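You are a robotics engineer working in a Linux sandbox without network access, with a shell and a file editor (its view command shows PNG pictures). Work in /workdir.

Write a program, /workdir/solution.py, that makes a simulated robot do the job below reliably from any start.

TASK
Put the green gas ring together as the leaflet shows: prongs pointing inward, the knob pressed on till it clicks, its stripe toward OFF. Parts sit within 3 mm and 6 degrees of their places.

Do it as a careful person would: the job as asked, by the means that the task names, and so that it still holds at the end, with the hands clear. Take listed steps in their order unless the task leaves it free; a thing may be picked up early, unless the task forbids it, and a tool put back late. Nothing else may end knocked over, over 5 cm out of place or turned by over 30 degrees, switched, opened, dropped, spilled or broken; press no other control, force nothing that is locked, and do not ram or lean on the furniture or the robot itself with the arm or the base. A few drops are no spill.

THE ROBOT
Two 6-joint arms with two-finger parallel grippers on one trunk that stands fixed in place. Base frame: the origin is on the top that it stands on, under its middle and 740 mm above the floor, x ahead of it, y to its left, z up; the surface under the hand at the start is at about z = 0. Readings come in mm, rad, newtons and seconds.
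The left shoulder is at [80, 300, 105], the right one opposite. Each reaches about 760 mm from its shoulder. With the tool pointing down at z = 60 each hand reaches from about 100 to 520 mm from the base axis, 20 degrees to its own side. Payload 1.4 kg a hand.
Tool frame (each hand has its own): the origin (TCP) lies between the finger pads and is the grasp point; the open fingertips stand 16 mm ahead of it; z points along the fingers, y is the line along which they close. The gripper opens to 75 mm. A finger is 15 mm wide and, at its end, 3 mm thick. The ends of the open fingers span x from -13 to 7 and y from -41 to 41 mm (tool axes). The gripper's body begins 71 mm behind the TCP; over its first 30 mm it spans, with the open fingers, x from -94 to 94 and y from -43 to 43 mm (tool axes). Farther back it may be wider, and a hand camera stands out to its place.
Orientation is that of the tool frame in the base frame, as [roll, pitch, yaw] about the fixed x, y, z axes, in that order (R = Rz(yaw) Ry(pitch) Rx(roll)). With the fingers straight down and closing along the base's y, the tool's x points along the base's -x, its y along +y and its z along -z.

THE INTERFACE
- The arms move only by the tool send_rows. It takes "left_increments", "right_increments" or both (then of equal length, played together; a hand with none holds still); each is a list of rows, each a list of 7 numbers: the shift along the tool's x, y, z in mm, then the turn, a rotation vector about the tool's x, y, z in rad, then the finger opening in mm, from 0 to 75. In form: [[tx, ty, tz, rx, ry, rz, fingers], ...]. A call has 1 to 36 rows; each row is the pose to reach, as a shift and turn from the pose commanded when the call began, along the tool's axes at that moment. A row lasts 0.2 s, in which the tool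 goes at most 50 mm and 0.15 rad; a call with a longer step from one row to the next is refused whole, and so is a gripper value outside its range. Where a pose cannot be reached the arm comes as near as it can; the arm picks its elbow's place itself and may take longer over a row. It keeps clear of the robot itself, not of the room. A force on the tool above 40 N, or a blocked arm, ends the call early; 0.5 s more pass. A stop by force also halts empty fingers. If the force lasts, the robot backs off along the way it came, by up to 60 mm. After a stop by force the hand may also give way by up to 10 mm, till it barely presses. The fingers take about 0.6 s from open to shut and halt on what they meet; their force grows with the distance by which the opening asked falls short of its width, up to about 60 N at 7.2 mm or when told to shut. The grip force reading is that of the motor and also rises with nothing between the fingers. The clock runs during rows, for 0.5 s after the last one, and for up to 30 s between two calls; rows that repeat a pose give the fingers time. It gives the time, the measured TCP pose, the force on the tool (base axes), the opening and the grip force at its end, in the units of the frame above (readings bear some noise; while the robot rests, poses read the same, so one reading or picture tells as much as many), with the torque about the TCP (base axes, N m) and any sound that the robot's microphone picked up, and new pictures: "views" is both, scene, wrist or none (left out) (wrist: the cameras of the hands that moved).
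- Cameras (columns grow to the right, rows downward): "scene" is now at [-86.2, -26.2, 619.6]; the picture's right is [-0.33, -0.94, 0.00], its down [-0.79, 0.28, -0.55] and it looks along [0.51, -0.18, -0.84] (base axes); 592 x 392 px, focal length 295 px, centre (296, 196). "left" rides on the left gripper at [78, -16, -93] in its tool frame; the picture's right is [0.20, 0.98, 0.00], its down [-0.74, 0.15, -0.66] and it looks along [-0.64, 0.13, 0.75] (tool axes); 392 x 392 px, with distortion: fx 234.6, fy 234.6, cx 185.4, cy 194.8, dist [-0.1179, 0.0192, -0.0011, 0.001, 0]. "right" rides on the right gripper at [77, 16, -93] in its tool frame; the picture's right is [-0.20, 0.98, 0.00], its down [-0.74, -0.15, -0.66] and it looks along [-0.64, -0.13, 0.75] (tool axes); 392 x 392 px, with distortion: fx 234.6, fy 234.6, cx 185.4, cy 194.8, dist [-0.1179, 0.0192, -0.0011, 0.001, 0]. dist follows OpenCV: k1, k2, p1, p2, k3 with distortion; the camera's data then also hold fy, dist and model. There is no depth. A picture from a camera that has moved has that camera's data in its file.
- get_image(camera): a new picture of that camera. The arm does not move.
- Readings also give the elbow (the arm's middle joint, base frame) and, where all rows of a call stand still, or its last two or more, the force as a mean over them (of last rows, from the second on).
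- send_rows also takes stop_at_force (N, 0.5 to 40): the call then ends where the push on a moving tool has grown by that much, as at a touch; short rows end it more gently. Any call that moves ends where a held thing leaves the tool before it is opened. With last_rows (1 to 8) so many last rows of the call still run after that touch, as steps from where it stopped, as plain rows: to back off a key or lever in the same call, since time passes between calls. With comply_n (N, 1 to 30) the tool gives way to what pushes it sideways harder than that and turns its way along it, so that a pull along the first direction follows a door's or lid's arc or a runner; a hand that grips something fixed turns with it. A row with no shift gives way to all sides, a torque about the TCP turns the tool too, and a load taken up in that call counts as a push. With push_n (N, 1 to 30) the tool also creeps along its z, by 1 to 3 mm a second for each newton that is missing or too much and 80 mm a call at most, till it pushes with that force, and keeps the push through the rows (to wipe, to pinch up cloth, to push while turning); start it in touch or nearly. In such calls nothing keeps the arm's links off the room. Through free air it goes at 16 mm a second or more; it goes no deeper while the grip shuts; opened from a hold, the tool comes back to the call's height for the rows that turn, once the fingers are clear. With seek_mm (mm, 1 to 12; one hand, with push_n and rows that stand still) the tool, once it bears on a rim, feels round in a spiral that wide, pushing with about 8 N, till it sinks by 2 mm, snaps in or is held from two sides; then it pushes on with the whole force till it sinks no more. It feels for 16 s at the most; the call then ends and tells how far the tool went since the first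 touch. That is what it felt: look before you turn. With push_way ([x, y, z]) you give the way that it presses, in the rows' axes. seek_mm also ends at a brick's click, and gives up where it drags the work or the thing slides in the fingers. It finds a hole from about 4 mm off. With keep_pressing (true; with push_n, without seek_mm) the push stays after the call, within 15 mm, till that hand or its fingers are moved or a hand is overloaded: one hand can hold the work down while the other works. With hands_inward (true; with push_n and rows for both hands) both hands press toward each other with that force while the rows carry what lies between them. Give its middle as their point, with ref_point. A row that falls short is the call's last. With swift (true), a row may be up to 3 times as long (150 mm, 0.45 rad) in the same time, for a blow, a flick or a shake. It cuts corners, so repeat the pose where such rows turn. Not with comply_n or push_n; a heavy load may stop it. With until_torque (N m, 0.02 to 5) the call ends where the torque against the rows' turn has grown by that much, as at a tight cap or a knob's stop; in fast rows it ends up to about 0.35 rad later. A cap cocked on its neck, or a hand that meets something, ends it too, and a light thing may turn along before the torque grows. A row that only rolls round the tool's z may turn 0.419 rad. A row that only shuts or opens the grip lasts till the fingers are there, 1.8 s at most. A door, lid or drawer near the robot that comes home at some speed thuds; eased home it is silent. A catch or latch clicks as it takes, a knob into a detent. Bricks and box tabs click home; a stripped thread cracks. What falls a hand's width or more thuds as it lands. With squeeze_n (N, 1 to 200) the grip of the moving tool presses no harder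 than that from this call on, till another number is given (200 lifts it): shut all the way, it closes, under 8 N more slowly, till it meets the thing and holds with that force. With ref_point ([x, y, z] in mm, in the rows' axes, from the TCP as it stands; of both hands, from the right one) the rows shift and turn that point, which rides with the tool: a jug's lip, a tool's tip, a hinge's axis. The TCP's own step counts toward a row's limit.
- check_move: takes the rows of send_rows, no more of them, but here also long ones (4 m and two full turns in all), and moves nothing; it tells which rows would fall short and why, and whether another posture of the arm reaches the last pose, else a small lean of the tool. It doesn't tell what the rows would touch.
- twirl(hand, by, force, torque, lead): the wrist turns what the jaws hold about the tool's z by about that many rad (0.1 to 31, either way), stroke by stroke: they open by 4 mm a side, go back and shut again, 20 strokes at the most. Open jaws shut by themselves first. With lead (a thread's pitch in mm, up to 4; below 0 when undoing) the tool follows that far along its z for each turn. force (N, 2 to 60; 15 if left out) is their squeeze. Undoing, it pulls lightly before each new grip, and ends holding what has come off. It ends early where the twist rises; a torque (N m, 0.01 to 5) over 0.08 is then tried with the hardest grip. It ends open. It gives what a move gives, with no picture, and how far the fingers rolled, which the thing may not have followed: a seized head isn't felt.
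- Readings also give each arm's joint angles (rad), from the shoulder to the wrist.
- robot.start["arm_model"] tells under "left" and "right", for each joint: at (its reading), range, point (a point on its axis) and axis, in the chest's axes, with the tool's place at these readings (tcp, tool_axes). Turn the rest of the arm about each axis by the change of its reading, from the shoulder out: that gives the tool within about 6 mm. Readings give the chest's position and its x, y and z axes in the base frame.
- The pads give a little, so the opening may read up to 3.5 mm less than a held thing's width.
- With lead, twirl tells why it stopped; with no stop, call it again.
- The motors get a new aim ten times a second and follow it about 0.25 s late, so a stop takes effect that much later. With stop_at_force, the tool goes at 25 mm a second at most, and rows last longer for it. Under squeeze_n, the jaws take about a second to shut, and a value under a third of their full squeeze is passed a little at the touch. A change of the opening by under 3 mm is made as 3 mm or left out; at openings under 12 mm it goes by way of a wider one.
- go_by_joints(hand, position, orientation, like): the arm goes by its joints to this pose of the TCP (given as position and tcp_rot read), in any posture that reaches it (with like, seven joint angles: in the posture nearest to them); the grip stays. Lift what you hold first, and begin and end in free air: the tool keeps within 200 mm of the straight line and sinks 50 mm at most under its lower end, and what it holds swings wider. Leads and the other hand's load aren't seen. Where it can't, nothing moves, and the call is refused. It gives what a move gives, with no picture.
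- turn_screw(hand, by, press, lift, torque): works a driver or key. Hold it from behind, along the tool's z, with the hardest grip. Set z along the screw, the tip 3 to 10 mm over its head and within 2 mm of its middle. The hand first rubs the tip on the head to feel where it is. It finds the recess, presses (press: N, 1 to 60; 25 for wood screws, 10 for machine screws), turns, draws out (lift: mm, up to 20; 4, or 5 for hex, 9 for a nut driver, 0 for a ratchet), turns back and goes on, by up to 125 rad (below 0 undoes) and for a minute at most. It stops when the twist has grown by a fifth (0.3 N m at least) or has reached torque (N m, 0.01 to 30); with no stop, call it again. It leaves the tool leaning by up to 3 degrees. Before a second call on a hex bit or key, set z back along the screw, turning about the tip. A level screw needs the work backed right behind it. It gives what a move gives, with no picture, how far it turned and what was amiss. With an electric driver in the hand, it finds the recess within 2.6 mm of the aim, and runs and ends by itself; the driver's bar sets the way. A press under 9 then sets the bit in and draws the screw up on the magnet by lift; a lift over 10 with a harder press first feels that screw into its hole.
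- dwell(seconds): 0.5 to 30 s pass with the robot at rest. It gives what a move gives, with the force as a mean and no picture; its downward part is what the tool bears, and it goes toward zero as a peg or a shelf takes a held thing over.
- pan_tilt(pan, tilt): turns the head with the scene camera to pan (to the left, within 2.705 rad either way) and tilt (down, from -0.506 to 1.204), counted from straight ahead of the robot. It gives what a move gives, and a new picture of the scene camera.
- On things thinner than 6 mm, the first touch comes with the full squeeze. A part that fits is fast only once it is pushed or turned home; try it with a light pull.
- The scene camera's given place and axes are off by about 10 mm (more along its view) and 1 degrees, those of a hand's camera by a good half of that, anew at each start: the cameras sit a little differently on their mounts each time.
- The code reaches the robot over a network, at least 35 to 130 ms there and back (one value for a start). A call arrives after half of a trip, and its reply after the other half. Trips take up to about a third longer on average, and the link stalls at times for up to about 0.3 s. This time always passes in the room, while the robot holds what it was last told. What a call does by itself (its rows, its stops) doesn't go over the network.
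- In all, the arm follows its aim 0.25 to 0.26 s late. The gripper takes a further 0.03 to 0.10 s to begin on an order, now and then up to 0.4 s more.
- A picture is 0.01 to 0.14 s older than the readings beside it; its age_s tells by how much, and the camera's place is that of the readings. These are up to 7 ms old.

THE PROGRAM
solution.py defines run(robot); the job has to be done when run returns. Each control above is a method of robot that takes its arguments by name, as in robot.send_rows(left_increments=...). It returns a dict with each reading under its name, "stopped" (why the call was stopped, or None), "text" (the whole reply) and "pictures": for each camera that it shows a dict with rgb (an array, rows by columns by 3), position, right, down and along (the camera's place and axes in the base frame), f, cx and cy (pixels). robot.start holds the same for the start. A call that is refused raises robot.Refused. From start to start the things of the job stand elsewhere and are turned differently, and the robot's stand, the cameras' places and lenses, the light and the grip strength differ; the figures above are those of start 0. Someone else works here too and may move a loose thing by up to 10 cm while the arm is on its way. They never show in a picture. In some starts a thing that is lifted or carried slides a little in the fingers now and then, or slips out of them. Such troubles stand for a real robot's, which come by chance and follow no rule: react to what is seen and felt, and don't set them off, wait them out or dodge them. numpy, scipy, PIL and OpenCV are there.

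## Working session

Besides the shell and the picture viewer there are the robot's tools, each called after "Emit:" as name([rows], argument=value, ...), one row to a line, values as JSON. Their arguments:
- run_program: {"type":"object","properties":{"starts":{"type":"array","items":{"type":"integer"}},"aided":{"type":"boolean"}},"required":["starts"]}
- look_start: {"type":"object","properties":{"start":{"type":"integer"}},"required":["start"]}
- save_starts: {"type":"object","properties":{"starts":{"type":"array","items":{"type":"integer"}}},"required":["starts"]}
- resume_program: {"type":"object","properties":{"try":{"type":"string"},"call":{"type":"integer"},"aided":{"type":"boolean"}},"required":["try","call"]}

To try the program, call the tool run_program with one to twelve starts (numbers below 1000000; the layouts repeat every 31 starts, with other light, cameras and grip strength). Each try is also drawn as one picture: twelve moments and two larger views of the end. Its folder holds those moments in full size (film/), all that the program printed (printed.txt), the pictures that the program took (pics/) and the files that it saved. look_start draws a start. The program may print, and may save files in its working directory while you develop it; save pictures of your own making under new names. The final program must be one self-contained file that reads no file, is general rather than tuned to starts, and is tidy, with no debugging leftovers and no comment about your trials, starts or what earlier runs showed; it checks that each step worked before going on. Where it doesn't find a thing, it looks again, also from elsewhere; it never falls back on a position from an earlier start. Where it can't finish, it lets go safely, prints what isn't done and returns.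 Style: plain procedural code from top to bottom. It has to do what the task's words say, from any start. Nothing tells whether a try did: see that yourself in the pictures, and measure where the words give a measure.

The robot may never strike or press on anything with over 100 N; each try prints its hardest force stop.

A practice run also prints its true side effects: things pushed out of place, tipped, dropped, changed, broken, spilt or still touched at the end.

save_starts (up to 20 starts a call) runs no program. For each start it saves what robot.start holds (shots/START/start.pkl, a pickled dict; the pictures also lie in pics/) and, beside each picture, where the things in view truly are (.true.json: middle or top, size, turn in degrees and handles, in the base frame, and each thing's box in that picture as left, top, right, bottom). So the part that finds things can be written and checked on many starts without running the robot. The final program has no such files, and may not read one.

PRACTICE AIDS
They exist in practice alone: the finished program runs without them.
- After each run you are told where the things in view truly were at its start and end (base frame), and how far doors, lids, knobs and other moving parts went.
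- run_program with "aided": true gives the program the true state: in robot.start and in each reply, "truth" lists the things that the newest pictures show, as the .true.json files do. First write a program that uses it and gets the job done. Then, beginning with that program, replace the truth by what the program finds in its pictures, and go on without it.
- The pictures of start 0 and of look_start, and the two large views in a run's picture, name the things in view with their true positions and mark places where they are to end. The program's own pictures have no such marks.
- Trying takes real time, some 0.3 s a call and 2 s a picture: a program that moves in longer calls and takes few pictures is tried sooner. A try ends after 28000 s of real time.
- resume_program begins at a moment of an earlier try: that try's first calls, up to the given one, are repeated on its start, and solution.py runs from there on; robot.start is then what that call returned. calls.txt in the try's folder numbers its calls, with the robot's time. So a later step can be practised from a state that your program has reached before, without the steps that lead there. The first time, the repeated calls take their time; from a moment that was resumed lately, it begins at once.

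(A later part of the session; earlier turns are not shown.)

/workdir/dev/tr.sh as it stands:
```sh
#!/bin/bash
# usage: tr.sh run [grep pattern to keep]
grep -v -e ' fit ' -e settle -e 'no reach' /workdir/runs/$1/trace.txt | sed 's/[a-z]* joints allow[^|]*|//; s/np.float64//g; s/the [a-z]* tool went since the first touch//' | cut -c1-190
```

Emit:
run_program(starts=[13], aided=true)

```text
start 13: the program ran to its end; ended at 616 s after 381 calls; force stops 0; side effects: none; picture: runs/013_start13/film.png
truly, at the start (base frame, mm): gas ring body middle [337.0, 111.0, 37.0], turned -84.0 degrees; enamel drip dish middle [382.0, 331.0, 10.0], turned -106.0 degrees; burner head middle [242.0, 337.0, 16.0], turned 88.0 degrees; brass flame ring middle [125.0, 427.0, 7.0], turned 58.0 degrees; burner cap middle [121.0, -52.0, 8.0], turned 27.0 degrees; iron pot prong middle [351.0, -60.0, 44.0], turned -163.0 degrees; iron pot prong middle [362.0, -98.0, 44.0], turned -163.0 degrees; iron pot prong middle [374.0, -137.0, 44.0], turned -163.0 degrees; iron pot prong middle [385.0, -175.0, 44.0], turned -163.0 degrees; gas ring knob middle [227.0, -225.0, 14.0], turned -107.0 degrees; wooden plunger middle [370.0, -385.0, 29.0], turned -90.0 degrees; drain plate middle [275.0, -385.0, 6.0], turned -90.0 degrees; support rack middle [349.0, -123.0, 12.0], turned -73.0 degrees; rubber buffer middle [197.0, -355.0, 8.0], turned 90.0 degrees; leaflet middle [616.0, 85.0, 133.0], turned -90.0 degrees; press bar middle [380.0, -585.0, 7.0], turned -90.0 degrees
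truly, at the end (base frame, mm): gas ring body middle [337.0, 111.0, 37.0], turned -84.0 degrees; enamel drip dish middle [346.0, 112.0, 66.0], turned -107.0 degrees; burner head middle [346.0, 112.0, 77.0], turned 97.0 degrees; brass flame ring middle [345.0, 111.0, 93.0], turned -71.0 degrees; burner cap middle [345.0, 111.0, 102.0], turned 49.0 degrees; iron pot prong middle [388.0, 165.0, 90.0], turned 51.0 degrees; iron pot prong middle [284.0, 92.0, 66.0], turned -135.0 degrees; iron pot prong middle [373.0, -136.0, 44.0], turned -163.0 degrees; iron pot prong middle [385.0, -174.0, 44.0], turned -163.0 degrees; gas ring knob middle [227.0, -225.0, 14.0], turned -107.0 degrees; tofu press base middle [255.0, -585.0, 67.0], turned -90.0 degrees; rubber buffer middle [197.0, -420.0, 8.0], turned 90.0 degrees; support rack middle [348.0, -122.0, 12.0], turned -73.0 degrees; drain plate middle [275.0, -385.0, 6.0], turned -90.0 degrees; press bar middle [380.0, -585.0, 7.0], turned -90.0 degrees; rubber buffer middle [197.0, -355.0, 8.0], turned 90.0 degrees
lost sight of the prong 1
```

```bash
cd /workdir/runs/013_start13 && grep 'no reach' trace.txt | awk 'NR%12==1' | cut -c1-260 | head -12; ../../dev/tr.sh 013_start13 | grep -v align | tail -32; grep settle trace.txt | tail -8 | cut -c1-100
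```

```text
204 #26   no reach left [-0.94, -0.5, 2.62, 0.99, 1.41, -1.5] 12 left hand would fall short: row 11, 12 (row 11: the arm would meet the robot's body; short by 6.0 mm and 0.0 rad; no clear posture reaches the last pose from here; it does with the tool turned by
210 #26   no reach left [-0.94, -0.51, 2.62, 1.02, 1.41, -1.71] 12 left hand would fall short: row 11, 12 (row 11: the arm would meet the robot's body; short by 4.0 mm and 0.0 rad; no clear posture reaches the last pose from here; it does with the tool turned 
222 #27   no reach left [-1.32, -0.51, 2.62, 1.01, 1.69, 1.68] 16 left hand would fall short: row 15, 16 (row 15: the arm would meet the robot's body; short by 24.0 mm and 0.0 rad; no clear posture reaches the last pose from here; it does with the tool turned 
68 #10 LEG dish {'cost': (1.5759962034500787), 'hand': 'left', 'grip': 1, 'turn': (0.6283185307179586)}
81 #13 held True 3.20
121 #16 press dish [ 0.2  -0.48  0.68  0.26 -1.37 -0.52]  : [0.1, 0.1, -0.3]
122 #17 after dish [ 1.16 -1.68  0.87  0.05 -0.47 -0.32]
132 #18 LEG head {'cost': (1.2794302301995109), 'hand': 'left', 'grip': 1, 'turn': (2.303834612632515)}
154 #21 held True 52.50
198 #25 press head [ 0.76  1.1   0.94  0.09  0.81 -0.43]  : [0.1, -0.1, 0.1]
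198 #26 after head [ 0.01 -0.57  1.78 -0.02  0.98 -0.01]
231 #28 LEG ring {'cost': (1.7648186629705165), 'hand': 'left', 'grip': 6, 'turn': (3.5604716740684323)}
244 #31 held True 53.10
286 #34 press ring [ 0.56  0.1  -1.62  0.11 -2.57 -0.23]  : [-0.1, 0.0, -0.5]
286 #35 after ring [ 0.95  0.53  1.33 -0.94 -1.22 -0.53]
297 #36 LEG cap {'cost': (1.1085602603088591), 'hand': 'left', 'grip': 1, 'turn': (2.722713633111154)}
319 #40 held True 55.70
351 #43 press cap [-0.55  0.85 -0.87  0.09  1.11  0.42]  : [-0.2, 0.0, 0.1]
352 #44 after cap [-0.23  0.22 -0.28 -0.02  1.06  0.56]
362 #45 LEG prong 0 {'cost': (2.7693812663490407), 'hand': 'left', 'grip': 9, 'turn': 0.0}
385 #48 held True 5.40
463 #54 press prong 0 [ 0.84  1.05 -4.75  0.87 -0.31 -0.81]  : [-0.5, 0.1, 0.0]
463 #55 after prong 0 [ 0.84 -0.03 -3.54  0.83 -0.31 -0.75]
478 #56 LEG prong 1 {'cost': (1.6063492791638174), 'hand': 'right', 'grip': 2, 'turn': 0.0}
494 #59 held True 5.40
582 #65 press prong 1 [ 4.88 -1.18  6.61  0.08 -5.12  0.89]  : [-0.3, -0.2, -0.5]
583 #66 after prong 1 [ 4.65  1.19  8.17  0.69 -5.37  1.35]
602 #67 LEG prong 1 {'cost': (1.5562335401912433), 'hand': 'left', 'grip': 11, 'turn': 0.0}
546 #63      settle [ 0.34 -0.89 -0.71] [ 0.04 -0.45 -0.29 -0.27  0.   -0.07] 0.33
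550 #63      settle [-0.43 -0.5   0.38] [ 0.01 -0.51 -0.27 -0.21 -0.03  0.  ] 0.33
555 #64      settle [ 0.41 -0.69  0.54] [ 0.01 -0.55 -0.28 -0.15  0.09  0.07] 0.34
559 #64      settle [ 0.19  1.43 -0.54] [ 0.06 -0.46 -0.32 -0.27  0.1   0.1 ] 0.34
563 #64      settle [-0.12 -0.5   0.03] [ 0.05 -0.45 -0.35 -0.18  0.11  0.12] 0.34
607 #67      settle [ 1.08  1.08 -2.22] [ 0.01 -0.25 -0.09 -0.02 -0.14  0.01] 0.14
611 #67      settle [ 0.4   0.57 -1.11] [-0.03 -0.05 -0.2   0.11 -0.08  0.11] 0.14
615 #67      settle [-0.06 -0.44  0.1 ] [ 0.   -0.09 -0.15  0.01 -0.07  0.16] 0.14
```

```bash
cd /workdir; wc -l src/*.py dev/*.py; ls runs
```

```text
    88 src/a_geo.py
    55 src/b_arm.py
    68 src/c_mesh.py
    77 src/d_shapes.py
   167 src/e_fit.py
    99 src/f_belief.py
    62 src/g_room.py
   178 src/h_move.py
   152 src/j_plan.py
   166 src/k_hand.py
     5 dev/build.py
    47 dev/cal1.py
    24 dev/cal2.py
    33 dev/data.py
    37 dev/e1.py
    16 dev/e2.py
    23 dev/e3.py
    45 dev/e4.py
    36 dev/e5.py
    37 dev/e6.py
    18 dev/fi0.py
    71 dev/fi1.py
    30 dev/hook.py
    17 dev/k1.py
    17 dev/k2.py
    12 dev/k3.py
    13 dev/k4.py
    14 dev/k5.py
    30 dev/k6.py
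    42 dev/lay.py
    11 dev/mont.py
    22 dev/pa1.py
    39 dev/pa2.py
    26 dev/pr1.py
    16 dev/pv.py
    35 dev/st1.py
    12 dev/st2.py
    11 dev/sv.py
    50 dev/t1.py
    39 dev/t2.py
    17 dev/tx.py
    51 dev/v0.py
    38 dev/x_base.py
    27 dev/x_kin.py
    37 dev/x_look.py
   113 dev/xl.py
  2223 total
002_start1
004_start4
005_start35
006_start12
006_start21
006_start22
006_start4
007_start12
007_start21
008_start21
009_start21
010_start10
010_start13
011_start13
012_start13
013_start13
```

```bash
cd /workdir; cat src/a_geo.py src/b_arm.py src/c_mesh.py src/d_shapes.py
```

```text
import cv2
import numpy as np
from scipy.spatial.transform import Rotation

# ---------------------------------------------------------------------------
# Poses: 4 x 4 matrices, mm and rad
# ---------------------------------------------------------------------------

DEG = np.pi / 180
UP = np.array([0.0, 0.0, 1.0])


def rot(vector):
    return cv2.Rodrigues(np.array(vector, float))[0]


def rot_vector(R):
    return Rotation.from_matrix(R[:3, :3]).as_rotvec()


def pose(p=(0, 0, 0), R=np.eye(3)):
    T = np.eye(4)
    T[:3, :3], T[:3, 3] = R, p
    return T


def rx(a):
    return rot([a, 0, 0])


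def ry(a):
    return rot([0, a, 0])


def rz(a):
    return rot([0, 0, a])


def inv(T):
    return pose(-T[:3, :3].T @ T[:3, 3], T[:3, :3].T)


def apply(T, points):
    return np.asarray(points, float) @ T[:3, :3].T + T[:3, 3]


def nudge(T, twist):
    """T shifted and turned along its own axes."""
    return T @ pose(twist[:3], rot(twist[3:]))


def twist_to(A, B):
    """The twist for which nudge(A, twist) is B."""
    D = inv(A) @ B
    return np.r_[D[:3, 3], rot_vector(D)]


def adjoint(T):
    """Turns a twist about T's own frame into one about the frame that T is given in."""
    R = T[:3, :3]
    return np.block([[R, np.cross(T[:3, 3], R.T).T], [np.zeros((3, 3)), R]])


def spread(x, y, z, about_x, about_y, about_z):
    """A covariance from standard deviations in mm and degrees."""
    return np.diag(np.array([x, y, z, about_x * DEG, about_y * DEG, about_z * DEG]) ** 2)


def yaw_of(T):
    return np.arctan2(T[1, 0], T[0, 0])


def lean_of(T):
    return np.arccos(np.clip(T[2, 2], -1, 1))


def wrap(a):
    return (a + np.pi) % (2 * np.pi) - np.pi


def norm(v):
    return np.linalg.norm(v, axis=-1)


def unit(v):
    return v / (norm(v)[..., None] + 1e-12)


# ---------------------------------------------------------------------------
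# The arms
# ---------------------------------------------------------------------------

SIDE = {"left": 1, "right": -1}
UPPER_ARM, FOREARM, ELBOW_BEND, WRIST, HAND, CRANK = 264.0, 252.24, 0.2402, 74.0, 166.2, 44.0
LOWEST = np.array([-2.583, -1.535, 0.33, -1.535, 0.035, -2.059])
HIGHEST = np.array([3.019, 2.059, 3.054, 1.535, 3.106, 2.059])
DOWN = np.diag([-1.0, 1.0, -1.0])


def other(hand):
    return "left" if hand == "right" else "right"


def foot(hand):
    return np.array([60.0, 300.0 * SIDE[hand], 105.0])


def links(hand, q):
    """The shoulder, elbow, wrist and roll joint, and the tool's pose."""
    s = SIDE[hand]
    A = rz(-s * q[0])
    shoulder = foot(hand) + 20 * A[:, 0]
    elbow = shoulder + UPPER_ARM * A @ ry(q[1]) @ UP
    wrist = elbow + FOREARM * A @ ry(q[1] + q[2] - ELBOW_BEND) @ UP
    R = A @ ry(q[1] + q[2] + q[3])
    roller = wrist + WRIST * R[:, 2]
    R = R @ rx(s * (np.pi / 2 - q[4])) @ rz(-s * q[5])
    return np.array([shoulder, elbow, wrist, roller]), pose(roller + R @ [CRANK, 0, HAND], R)


def forward(hand, q):
    return links(hand, q)[1]


def inverse(hand, T):
    """Joint angles for a tool pose; beyond the arm's length the elbow's angle falls below its range."""
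    s = SIDE[hand]
    W = apply(T, [-CRANK, 0, -HAND]) - foot(hand)
    bearing = np.arctan2(W[1], W[0])
    M = rz(-bearing) @ T[:3, :3]
    pitch = np.arctan2(M[0, 2], M[2, 2]) % (2 * np.pi)
    r, z = norm(W[:2]) - 20 - WRIST * np.sin(pitch), W[2] - WRIST * np.cos(pitch)
    c = (r * r + z * z - UPPER_ARM ** 2 - FOREARM ** 2) / (2 * UPPER_ARM * FOREARM)
    bend = np.arccos(np.clip(c, -1, 1))
    shoulder = np.arctan2(r, z) - np.arctan2(FOREARM * np.sin(bend), UPPER_ARM + FOREARM * np.cos(bend))
    return np.array([-s * bearing, shoulder, bend + ELBOW_BEND, pitch - shoulder - bend - ELBOW_BEND,
                     np.pi / 2 + s * np.arcsin(np.clip(M[1, 2], -1, 1)), -s * np.arctan2(M[1, 0], M[1, 1])])


def leeway(q):
    return min((q - LOWEST).min(), (HIGHEST - q).min())


# ---------------------------------------------------------------------------
# Shapes: triangles that hide things, and points on the edges that show in pictures
# ---------------------------------------------------------------------------

def loft(loops, tones, weights=None, spacing=2.0):
    """Joins closed loops by faces. Seen from outside, each loop runs to the right and the next lies above it.

    tones: how bright each band of faces looks (0 is like the background); weights: how far each loop's edge is trusted.
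    """
    V = np.array(loops, float)
    W = np.roll(V, -1, axis=1)
    N = unit(np.cross(W[1:] - V[:-1], V[1:] - W[:-1]))
    weights = np.ones(len(V)) if weights is None else weights
    triangles = np.concatenate([np.stack([V[:-1], W[:-1], W[1:]], 2), np.stack([V[:-1], W[1:], V[1:]], 2)])
    edges = []
    for i in range(len(V)):
        below, above = max(i - 1, 0), min(i, len(N) - 1)
        for j in range(V.shape[1]):
            tone = tones[below] if i else 0
            edges.append((V[i, j], W[i, j], N[above, j], N[below, j], tones[above], tone, weights[i]))
            if i < len(N):
                edges.append((V[i, j], V[i + 1, j], N[i, j - 1], N[i, j], tones[i], tones[i],
                              max(weights[i], weights[i + 1])))
    rows = []
    for a, b, left, right, left_tone, right_tone, weight in edges:
        length = norm(b - a)
        if length > 1e-6 and weight > 0:
            count = int(np.ceil(length / spacing))
            rows += [np.r_[a + (b - a) * (k + 0.5) / count, (b - a) / length, left, right, left_tone, right_tone,
                           weight * length / count / spacing] for k in range(count)]
    return {"triangles": triangles.reshape(-1, 3, 3), "edges": np.array(rows).reshape(-1, 15)}


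def moved(shape, T):
    edges = shape["edges"].copy()
    edges[:, :12] = (edges[:, :12].reshape(-1, 3) @ T[:3, :3].T).reshape(-1, 12)
    edges[:, :3] += T[:3, 3]
    return dict(shape, triangles=apply(T, shape["triangles"]), edges=edges)


def joined(shapes, **more):
    return dict({key: np.concatenate([s[key] for s in shapes]) for key in ("triangles", "edges")}, **more)


def level(outline, z):
    return np.c_[outline, np.full(len(outline), z)]


def circle(radius, z, count=48):
    a = np.arange(count) * 2 * np.pi / count
    return level(radius * np.c_[np.cos(a), np.sin(a)], z)


def oblong(x0, x1, half_width, z, corner=0.01, count=1):
    """A level rectangle with rounded corners."""
    points = []
    for k, (x, y) in enumerate([(x1 - corner, half_width - corner), (x0 + corner, half_width - corner),
                                (x0 + corner, corner - half_width), (x1 - corner, corner - half_width)]):
        a = (k + np.linspace(0, 1, count + 1)) * np.pi / 2
        points += list(np.c_[x + corner * np.cos(a), y + corner * np.sin(a)])
    return level(np.array(points), z)


def turned(profile, count=48):
    """A round shape from (radius, z, weight of this edge, tone of the face that follows)."""
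    return loft([circle(r, z, count) for r, z, _, _ in profile], [p[3] for p in profile], [p[2] for p in profile])


FINGER = [(-62, 7, -72, 26, 4), (-47, 7, -62, 22.6, 3.2), (-11, 7, -28.7, 7.5, 0.85), (16, 7, -5.2, 2.8, 0)]


def fingers_shape(opening):
    """Each row of FINGER is a section: z, front x, back x, and the outer and inner y from the pad."""
    loops = [[(front, inner, z), (front, outer, z), (back, min(outer, inner + 3), z), (back, inner, z)]
             for z, front, back, outer, inner in FINGER]
    loops = np.array(loops + [[(0, 1.5, 16)] * 4]) + [0, opening / 2, 0]
    return joined([loft(side, [-1] * 4, [0, 0.5, 1, 1, 0]) for side in (loops, loops[:, ::-1] * [1, -1, 1])],
                  mix=GREY, plain=True)


GREY = (0.33, 0.34, 0.33)
PLATE_TOP, SPINDLE_X, LEAFLET_LEAN = 57.4, -112.4, 0.468
SOCKETS = [pose(R=rz(a * DEG)) @ pose([88.3, 0, 0]) for a in (45, -45, 135, -135)]


def stove_shape():
    plate = loft([oblong(-143.1, 103, 103, z, 14.8, 5) for z in (8, PLATE_TOP)] + [level(np.zeros((24, 2)), PLATE_TOP)],
                 [0, 0], [0, 0.5, 0], 4)
    socket = loft([oblong(-15.2, 15.2, 7, PLATE_TOP, 2.5, 2), oblong(-15.2, 15.2, 7, 70.7, 2.5, 2),
                   oblong(-11.7, 11.7, 3.43, 70.7, 0.3, 2), oblong(-11.7, 11.7, 3.43, PLATE_TOP, 0.3, 2)],
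                  [0, 0, -1], [0, 0.3, 1, 0])
    collar = turned([(20, PLATE_TOP, 0, 0), (20, 74, 0.3, 0), (12.8, 74, 1, -1), (12.8, PLATE_TOP, 0, 0)])
    boss = turned([(8.3, PLATE_TOP, 0, 0), (8.3, 60.4, 0.5, 0), (0, 60.4, 0, 0)], 24)
    spindle = turned([(2.93, 60.4, 1, -1), (2.93, 68.9, 1, -1), (0, 68.9, 0, 0)], 16)
    return joined([plate, collar, moved(joined([boss, spindle]), pose([SPINDLE_X, 0, 0]))]
                  + [moved(socket, T) for T in SOCKETS], mix=(0.1, 0.3, 0.6))


def dish_shape():
    return joined([turned([(60.3, 0, 0.5, -1), (66, 16.5, 1, -1), (62.5, 19, 0.5, -1), (58.85, 3.2, 0.3, -1),
                           (20.2, 0.8, 1, -1), (20.2, 0, 1, -1)], 64)], mix=(1, 0, 0))


def head_shape():
    return joined([turned([(12.3, 0, 0.3, 0), (12.3, 14.1, 0, 0), (27, 14.1, 0.5, 0), (27, 25, 1, 0), (18.1, 25, 0.5, 0),
                           (18.1, 31, 0.5, 0), (15.2, 31, 1, -1), (8.8, 20, 0.3, -2), (8.8, 0, 0, 0)])], mix=GREY)


def ring_shape():
    return joined([turned([(27, 0, 1, -1), (27, 13.4, 1, -1), (18.7, 13.4, 1, -1), (18.7, 0, 1, -1)])],
                  mix=(-0.5, -0.5, 1), plain=True)


def cap_shape():
    return joined([turned([(18, 0, 0.3, -1), (18, 6.7, 0, -1), (28.5, 6.7, 1, -1), (28.5, 14.7, 1, -1),
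                           (26.2, 17, 1, -1), (0, 17, 0, -1)])], mix=GREY)


def knob_shape():
    """The white stripe lies on the +x half of the fin."""
    disc = turned([(17.1, 0, 1, -1), (17.2, 9.2, 1, -1), (0, 9.2, 0, -1)], 32)
    fin = loft([oblong(-16, 16, 5.3, 9.2), oblong(-15.8, 15.8, 5.4, 26.9), oblong(1.8, 14.9, 1.5, 26.9),
                level(np.tile([8.4, 0], (8, 1)), 26.9)], [-1, -1, 1], [0, 1, 1.5, 0], 1.5)
    return joined([disc, fin], mix=GREY)


def prong_shape():
    """The leg stands on the origin and the arm points along +x."""
    outline = np.array([(-10.8, 0), (10.8, 0), (10.8, 55), (51.1, 63.8), (51.1, 68), (-4.6, 68), (-10.8, 57.8)])
    spine = np.array([(0, 8), (0, 8), (2, 60), (47, 66), (47, 66), (2, 60), (2, 60)])
    plate = loft([level(spine, -2.95), level(outline, -2.95), level(outline, 2.95), level(spine, 2.95)],
                 [-1, -1, -1], [0, 1, 1, 0])
    return joined([moved(plate, pose(R=rx(np.pi / 2)))], mix=(1, 0, 0))


SLOTS = [pose([0, y, 10]) for y in (60, 20, -20, -60)]


def rack_shape():
    board = loft([oblong(-33.4, 33.4, 77.1, z) for z in (0, 8.8)] + [level(np.zeros((8, 2)), 8.8)], [0, 0], [0.3, 0.5, 0], 3)
    holder = loft([oblong(-16.2, 16.2, 8.6, z, 2.5, 2) for z in (-1.2, 14)] + [level(np.zeros((12, 2)), 14)],
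                  [0, 0], [0, 0.2, 0])
    return joined([board] + [moved(holder, T) for T in SLOTS], mix=(1, 0, 0))
```

```bash
cd /workdir; cat src/e_fit.py src/f_belief.py src/g_room.py
```

```text
# ---------------------------------------------------------------------------
# Fitting a shape to a picture
# ---------------------------------------------------------------------------

def project(picture, X):
    """Pixels of points given in the camera's frame."""
    z = np.maximum(X[..., 2], 1.0)
    x, y = X[..., 0] / z, X[..., 1] / z
    if "dist" in picture:
        k1, k2, p1, p2, _ = picture["dist"]
        r2 = np.minimum(x * x + y * y, 2.5)
        k = 1 + k1 * r2 + k2 * r2 * r2
        x, y = x * k + 2 * p1 * x * y + p2 * (r2 + 2 * x * x), y * k + p1 * (r2 + 2 * y * y) + 2 * p2 * x * y
    return np.stack([picture["f"] * x + picture["cx"], picture.get("fy", picture["f"]) * y + picture["cy"]], -1)


def sample(image, uv):
    return cv2.remap(image, uv.astype(np.float32), None, cv2.INTER_LINEAR, borderMode=cv2.BORDER_REPLICATE)


def hidden(X, triangles):
    """Which points lie behind a triangle; both in the camera's frame."""
    a, b, c = triangles.astype(np.float32).transpose(1, 0, 2)
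    n = unit(np.cross(b - a, c - a))
    depth = (n * a).sum(1)
    a, b, c, n, depth = (v[depth < 0] for v in (a, b, c, n, depth))
    X = X.astype(np.float32)
    behind = X @ n.T < depth - 0.25
    for p, q in ((a, b), (b, c), (c, a)):
        behind &= X @ np.cross(p, q).T <= 0
    return behind.any(1)


def visible_edges(shot, shape, T, blockers=()):
    """The edge points of a shape at T (camera frame) that show, with their contrast's sign (0: either)."""
    E = shape["edges"]
    X = apply(T, E[:, :3])
    ray = unit(X) @ T[:3, :3]
    left, right = -(E[:, 6:9] * ray).sum(1), -(E[:, 9:12] * ray).sum(1)
    sharp = (E[:, 6:9] * E[:, 9:12]).sum(1) < 0.85
    outline = (left > 0) != (right > 0)
    crease = (left > 0) & (right > 0) & (sharp | (E[:, 12] != E[:, 13]))
    sign = np.where(outline & (E[:, 12] == E[:, 13]), np.sign(left) * E[:, 12], E[:, 12] - E[:, 13])
    if shape.get("plain"):
        crease &= sign != 0
    uv = project(shot, X)
    height, width = shot["rgb"].shape[:2]
    keep = (outline | crease) & (X[:, 2] > 30) & (uv > 3).all(1) & (uv < [width - 4, height - 4]).all(1)
    keep &= norm(X[:, :2]) < 1.5 * X[:, 2]
    index = np.flatnonzero(keep)
    index = index[shot["free"][uv[index, 1].round().astype(int), uv[index, 0].round().astype(int)]]
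    index = index[~hidden(X[index], np.concatenate([apply(T, shape["triangles"]), *blockers]))]
    scale = norm(np.cross(E[index, 3:6], ray[index])) * shot["f"] / norm(X[index])
    return {"index": index, "points": E[index, :3], "along": E[index, 3:6], "sign": np.sign(sign[index]),
            "weight": E[index, 14] * np.minimum(scale, 1.5)}


def edge_geometry(shot, edges, T):
    """Pixels of the edge points, the unit vectors to their left, and how the pixels move with a twist of T."""
    X = apply(T, edges["points"])
    uv = project(shot, X)
    by_shift = np.stack([(project(shot, X + 0.01 * T[:3, k]) - uv) / 0.01 for k in range(3)], -1)
    by_turn = np.cross(edges["points"][:, None, :], by_shift)
    along = unit((by_shift @ edges["along"][:, :, None])[..., 0])
    return uv, np.c_[along[:, 1], -along[:, 0]], np.concatenate([by_shift, by_turn], -1)


def brightness(shot, shape, blur):
    key = (shape["mix"], blur)
    if key not in shot:
        grey = shot["rgb"].astype(np.float32) @ np.float32(shape["mix"])
        shot[key] = cv2.GaussianBlur(grey, (0, 0), blur)
    return shot[key]


def match_edges(shot, shape, edges, T, reach):
    """For each edge point: how far to its left the picture's edge lies, how clear that is, and the Jacobian."""
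    uv, normal, J = edge_geometry(shot, edges, T)
    steps = np.arange(-reach - 1.25, reach + 1.3, 0.5)
    across = uv[:, None] + steps[:, None] * normal[:, None]
    aside = 0.8 * normal[:, None, ::-1] * [1, -1]
    grey = brightness(shot, shape, 0.6)
    profile = sum(sample(grey, across + k * aside) for k in (-1, 0, 1)) / 3
    slope = (profile[:, 3:] - profile[:, :-3]) / 1.5
    steps = (steps[3:] + steps[:-3]) / 2
    slope = np.where(edges["sign"][:, None] == 0, np.abs(slope), slope * edges["sign"][:, None])
    before, middle, after = slope[:, :-2], slope[:, 1:-1], slope[:, 2:]
    peak = (middle >= before) & (middle > after) & (middle > 0)
    clear = np.where(peak, middle ** 2 / (middle ** 2 + 16), 0)
    merit = clear * np.abs(middle) ** 0.25 * np.exp(-0.5 * (steps[1:-1] / (0.7 * reach)) ** 2)
    best = np.arange(len(uv)), merit.argmax(1)
    fine = 0.25 * (after[best] - before[best]) / np.maximum(2 * middle[best] - before[best] - after[best], 1e-6)
    return steps[1:-1][best[1]] + np.clip(fine, -0.25, 0.25), clear[best], (normal[:, :, None] * J).sum(1)


def refine(shot, shape, edges, T, guess, prior, reaches):
    """Gauss-Newton on the edges. Gives the pose, the picture's information on it, and the share of edges found."""
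    for reach in reaches:
        offset, clear, J = match_edges(shot, shape, edges, T, reach)
        known, step = twist_to(T, guess), np.zeros(6)
        for _ in range(4):
            miss = offset - J @ step
            agree = clear / (1 + (miss / (0.4 * reach)) ** 2) ** 2
            weighted = J.T * (agree * edges["weight"])
            information = weighted @ J
            step = np.linalg.solve(information + prior, weighted @ offset + prior @ known)
        T = nudge(T, step)
    found = clear * np.exp(-0.5 * (miss / 0.7) ** 2)
    return T, information, found @ edges["weight"] / edges["weight"].sum()


def likely_twists(shot, shape, edges, T, covariance, count):
    """Tries many poses round T on a blurred picture and gives the best unlike ones."""
    rng = np.random.default_rng(0)
    uv, normal, J = edge_geometry(shot, edges, T)
    some = rng.choice(len(uv), 240, p=edges["weight"] / edges["weight"].sum())
    uv, normal, J, sign = uv[some], normal[some], J[some], edges["sign"][some]
    root = np.linalg.cholesky(covariance)
    _, sizes, modes = np.linalg.svd((normal[:, :, None] * J).sum(1) @ root / np.sqrt(len(uv)), full_matrices=False)
    root = root @ modes.T
    to_pixels = (J @ root).reshape(-1, 6).T.astype(np.float32)

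    def score(draws, blur):
        grey = brightness(shot, shape, blur)
        slopes = np.dstack([cv2.Sobel(grey, -1, 1, 0), cv2.Sobel(grey, -1, 0, 1)]) / 8
        slopes /= norm(slopes)[..., None] + 2.5
        slopes *= shot["free"][..., None]
        met = sample(slopes, uv.astype(np.float32) + (draws.astype(np.float32) @ to_pixels).reshape(len(draws), -1, 2))
        met = met[..., 0] * normal[:, 0].astype(np.float32) + met[..., 1] * normal[:, 1].astype(np.float32)
        return np.where(sign == 0, met * met, met * np.abs(met) * sign).mean(1) - 0.002 * (draws ** 2).sum(1)

    draws = rng.normal(size=(int(np.clip(np.prod(1 + 1.5 * sizes), 200, 12000)), 6)) * 1.2 * (sizes > 0.4)
    draws[0] = 0
    for blur, keep, jitter in ((1.8, 60, 1.2), (1.4, 30, 0.7), (1.0, 30, 0.4)):
        draws = draws[np.argsort(-score(draws, blur))[:keep]]
        trials = draws[:, None] + rng.normal(size=(len(draws), 24, 6)) * np.minimum(jitter / sizes, 0.4)
        trials[:, 0] = draws
        draws = trials[np.arange(len(draws)), score(trials.reshape(-1, 6), blur).reshape(-1, 24).argmax(1)]
    chosen = []
    for draw in draws[np.argsort(-score(draws, 1.0))]:
        if all(norm((draw - other) * sizes) > 1.2 for other in chosen):
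            chosen.append(draw)
    return [root @ draw for draw in chosen[:count]]


def locate(shot, shape, guess, covariance, blockers=(), tries=5):
    """Finds a shape near a guessed pose (camera frame). None if too little of it would show."""
    edges = visible_edges(shot, shape, guess, blockers)
    if edges["weight"].sum() < 8:
        return None
    prior, best = np.linalg.inv(covariance), None
    for twist in likely_twists(shot, shape, edges, guess, covariance, tries):
        T = nudge(guess, twist)
        for reaches in ((3, 2), (2, 1.5, 1.5)):
            edges = visible_edges(shot, shape, T, blockers)
            if edges["weight"].sum() < 8:
                break
            T, information, share = refine(shot, shape, edges, T, guess, prior, reaches)
        else:
            off = twist_to(guess, T)
            merit = share - 0.003 * off @ prior @ off
            if best is None or merit > best["merit"]:
                best = {"pose": T, "information": information, "share": share, "merit": merit,
                        "amount": edges["weight"].sum()}
    return best


# ---------------------------------------------------------------------------
# What the pictures have taught: one Kalman filter for the joints' offsets, the cameras'
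# mounts, and the x, y and yaw of the stove and of the loose thing that is being looked at
# ---------------------------------------------------------------------------

OFFSETS = {"left": slice(0, 6), "right": slice(12, 18)}
MOUNT = {"left": slice(6, 12), "right": slice(18, 24)}
STOVE, LOOSE = slice(24, 27), slice(27, 30)
DRAWN_MOUNT = {hand: pose([77.6, -16 * s, -93.4], rz(-11.71 * DEG * s) @ ry(-41.03 * DEG) @ rz(np.pi / 2))
               for hand, s in SIDE.items()}
PICTURE_NOISE = spread(1.2, 1.0, 1.1, 0.28, 0.28, 0.28)

belief = {}


def begin_belief():
    arm = np.r_[np.array([1.3, 0.5, 0.5, 1.6, 1.6, 3.0]) * DEG, 3.5, 3.5, 6, [0.35 * DEG] * 3]
    belief["mean"], belief["covariance"] = np.zeros(30), np.diag(np.r_[arm, arm, np.ones(6)] ** 2)


def suppose(slot, T, mm, degrees):
    """Forgets where a thing was and takes it to be about at T."""
    belief["mean"][slot] = T[0, 3], T[1, 3], yaw_of(T)
    P = belief["covariance"]
    P[slot], P[:, slot] = 0, 0
    P[slot, slot] = np.diag([mm, mm, degrees * DEG]) ** 2


def flat(x, y, yaw=0.0):
    return pose([x, y, 0], rz(yaw))


def place_of(slot):
    return flat(*belief["mean"][slot])


def mount(hand, mean=None):
    return nudge(DRAWN_MOUNT[hand], (belief["mean"] if mean is None else mean)[MOUNT[hand]])


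def true_tool(hand, q, mean=None):
    return forward(hand, q + (belief["mean"] if mean is None else mean)[OFFSETS[hand]])


def joints_for(hand, T):
    """The readings at which the tool truly is at T."""
    return inverse(hand, T) - belief["mean"][OFFSETS[hand]]


def camera_of(shot, mean=None):
    return true_tool(shot["hand"], shot["joints"], mean) @ mount(shot["hand"], mean)


def sight(shot, shape, expected, noise, enough, blockers=(), learn=True):
    """Fits a shape whose pose in the camera's frame is expected(mean), give or take the noise, and learns from it."""
    mean, P = belief["mean"], belief["covariance"]
    guess = expected(mean)
    H = np.array([twist_to(guess, expected(mean + 1e-4 * e)) / 1e-4 for e in np.eye(len(mean))]).T
    C = H @ P @ H.T + noise
    fit = locate(shot, shape, guess, C, blockers)
    if fit is None or fit["merit"] < enough:
        return None
    if learn:
        belief["mean"] = mean + P @ H.T @ np.linalg.solve(C, twist_to(guess, fit["pose"]))
        gain = fit["information"] @ np.linalg.inv(np.eye(6) + C @ fit["information"])
        P = P - P @ H.T @ gain @ H @ P
        belief["covariance"] = (P + P.T) / 2
    return fit


def sight_fingers(shot):
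    return sight(dict(shot, free=above_gripper()), fingers_shape(shot["opening"]),
                 lambda mean: inv(mount(shot["hand"], mean)), spread(0.2, 0.2, 0.2, 0.05, 0.05, 0.05), 0.45)


def sight_standing(shot, slot, shape, enough, blockers=(), within=np.eye(4), play=np.zeros((6, 6))):
    """Fits a thing that stands on the table, or one at the pose `within` in its frame."""
    def expected(mean):
        return inv(camera_of(shot, mean)) @ flat(*mean[slot]) @ within

    A = adjoint(inv(expected(belief["mean"])))
    return sight(shot, shape, expected, A @ PICTURE_NOISE @ A.T + play, enough, blockers)


def above_gripper():
    free = np.ones((392, 392), bool)
    free[292:] = False
    return free


def beside_fingers(shot):
    """The pixels of a hand's picture that the gripper leaves free."""
    covered = np.zeros((392, 392), np.uint8)
    corners = project(shot, apply(inv(mount(shot["hand"])), fingers_shape(shot["opening"])["triangles"]))
    for triangle in corners.round().astype(np.int32):
        cv2.fillConvexPoly(covered, triangle, 1)
    return above_gripper() & (cv2.dilate(covered, cv2.getStructuringElement(cv2.MORPH_ELLIPSE, (7, 7))) == 0)


# ---------------------------------------------------------------------------
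# What the arms must keep clear of: boxes by name
# ---------------------------------------------------------------------------

obstacles = {}


def box(T, low, high):
    return inv(T @ pose(np.add(low, high) / 2)), np.subtract(high, low) / 2


def bounds(shape):
    corners = shape["triangles"].reshape(-1, 3)
    return corners.min(0), corners.max(0)


def begin_room():
    obstacles.clear()
    obstacles["table"] = box(np.eye(4), [-2000, -2000, -100], [2000, 2000, 0])
    obstacles["mast"] = box(pose([-30, 0, 0]), [-90, -50, 0], [50, 50, 700])
    for hand in SIDE:
        obstacles[hand] = box(flat(*foot(hand)[:2]), [-45, -45, 0], [45, 45, 140])


def gripper_balls(opening):
    """The fingers (all but their tips), the gripper's body and the camera as rows of x, y, z and radius."""
    balls = [(x, y, z, 2) for x in np.linspace(-92, 92, 9) for y in np.linspace(-41, 41, 5) for z in (-73, -101)]
    balls += [(75, 0, -105, 32), (-CRANK, 0, -125, 45)]
    for z, front, back, outer, _ in FINGER[:3]:
        for s in (-1, 1):
            balls += [(front, s * (opening / 2 + outer), z, 0), ((front + back) / 2, s * (opening + outer) / 2, z, 2),
                      (back, s * (opening / 2 + 3), z, 2)]
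    return np.array(balls)


def shape_balls(shape, T):
    points = apply(T, shape["edges"][::max(1, len(shape["edges"]) // 60), :3])
    return np.c_[points, np.zeros(len(points))]


def gaps(points, radii, boxes):
    """How far the nearest of these balls is from each box."""
    frames, halves = np.array([b[0] for b in boxes]), np.array([b[1] for b in boxes])
    outside = np.abs(points @ frames[:, :3, :3].transpose(0, 2, 1) + frames[:, None, :3, 3]) - halves[:, None]
    return (norm(np.maximum(outside, 0)) + np.minimum(outside.max(2), 0) - radii).min(1)


def arm_gaps(hand, q, balls, boxes):
    """The gaps of the forearm, the wrist and of balls that ride with the tool, at these readings."""
    (_, elbow, wrist, roller), T = links(hand, q + belief["mean"][OFFSETS[hand]])
    points = np.vstack([apply(T, balls[:, :3]), np.linspace(elbow, wrist, 5), roller])
    return gaps(points, np.r_[balls[:, 3], [45] * 6], boxes)


def fold_gap(hand, q, balls):
    """How far the gripper is from its own upper arm."""
    (shoulder, elbow, _, _), T = links(hand, q)
    along = unit(elbow - shoulder)
    points = apply(T, balls[:, :3]) - shoulder
    return (norm(points - np.clip(points @ along, 0, UPPER_ARM)[:, None] * along) - balls[:, 3]).min() - 40
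```

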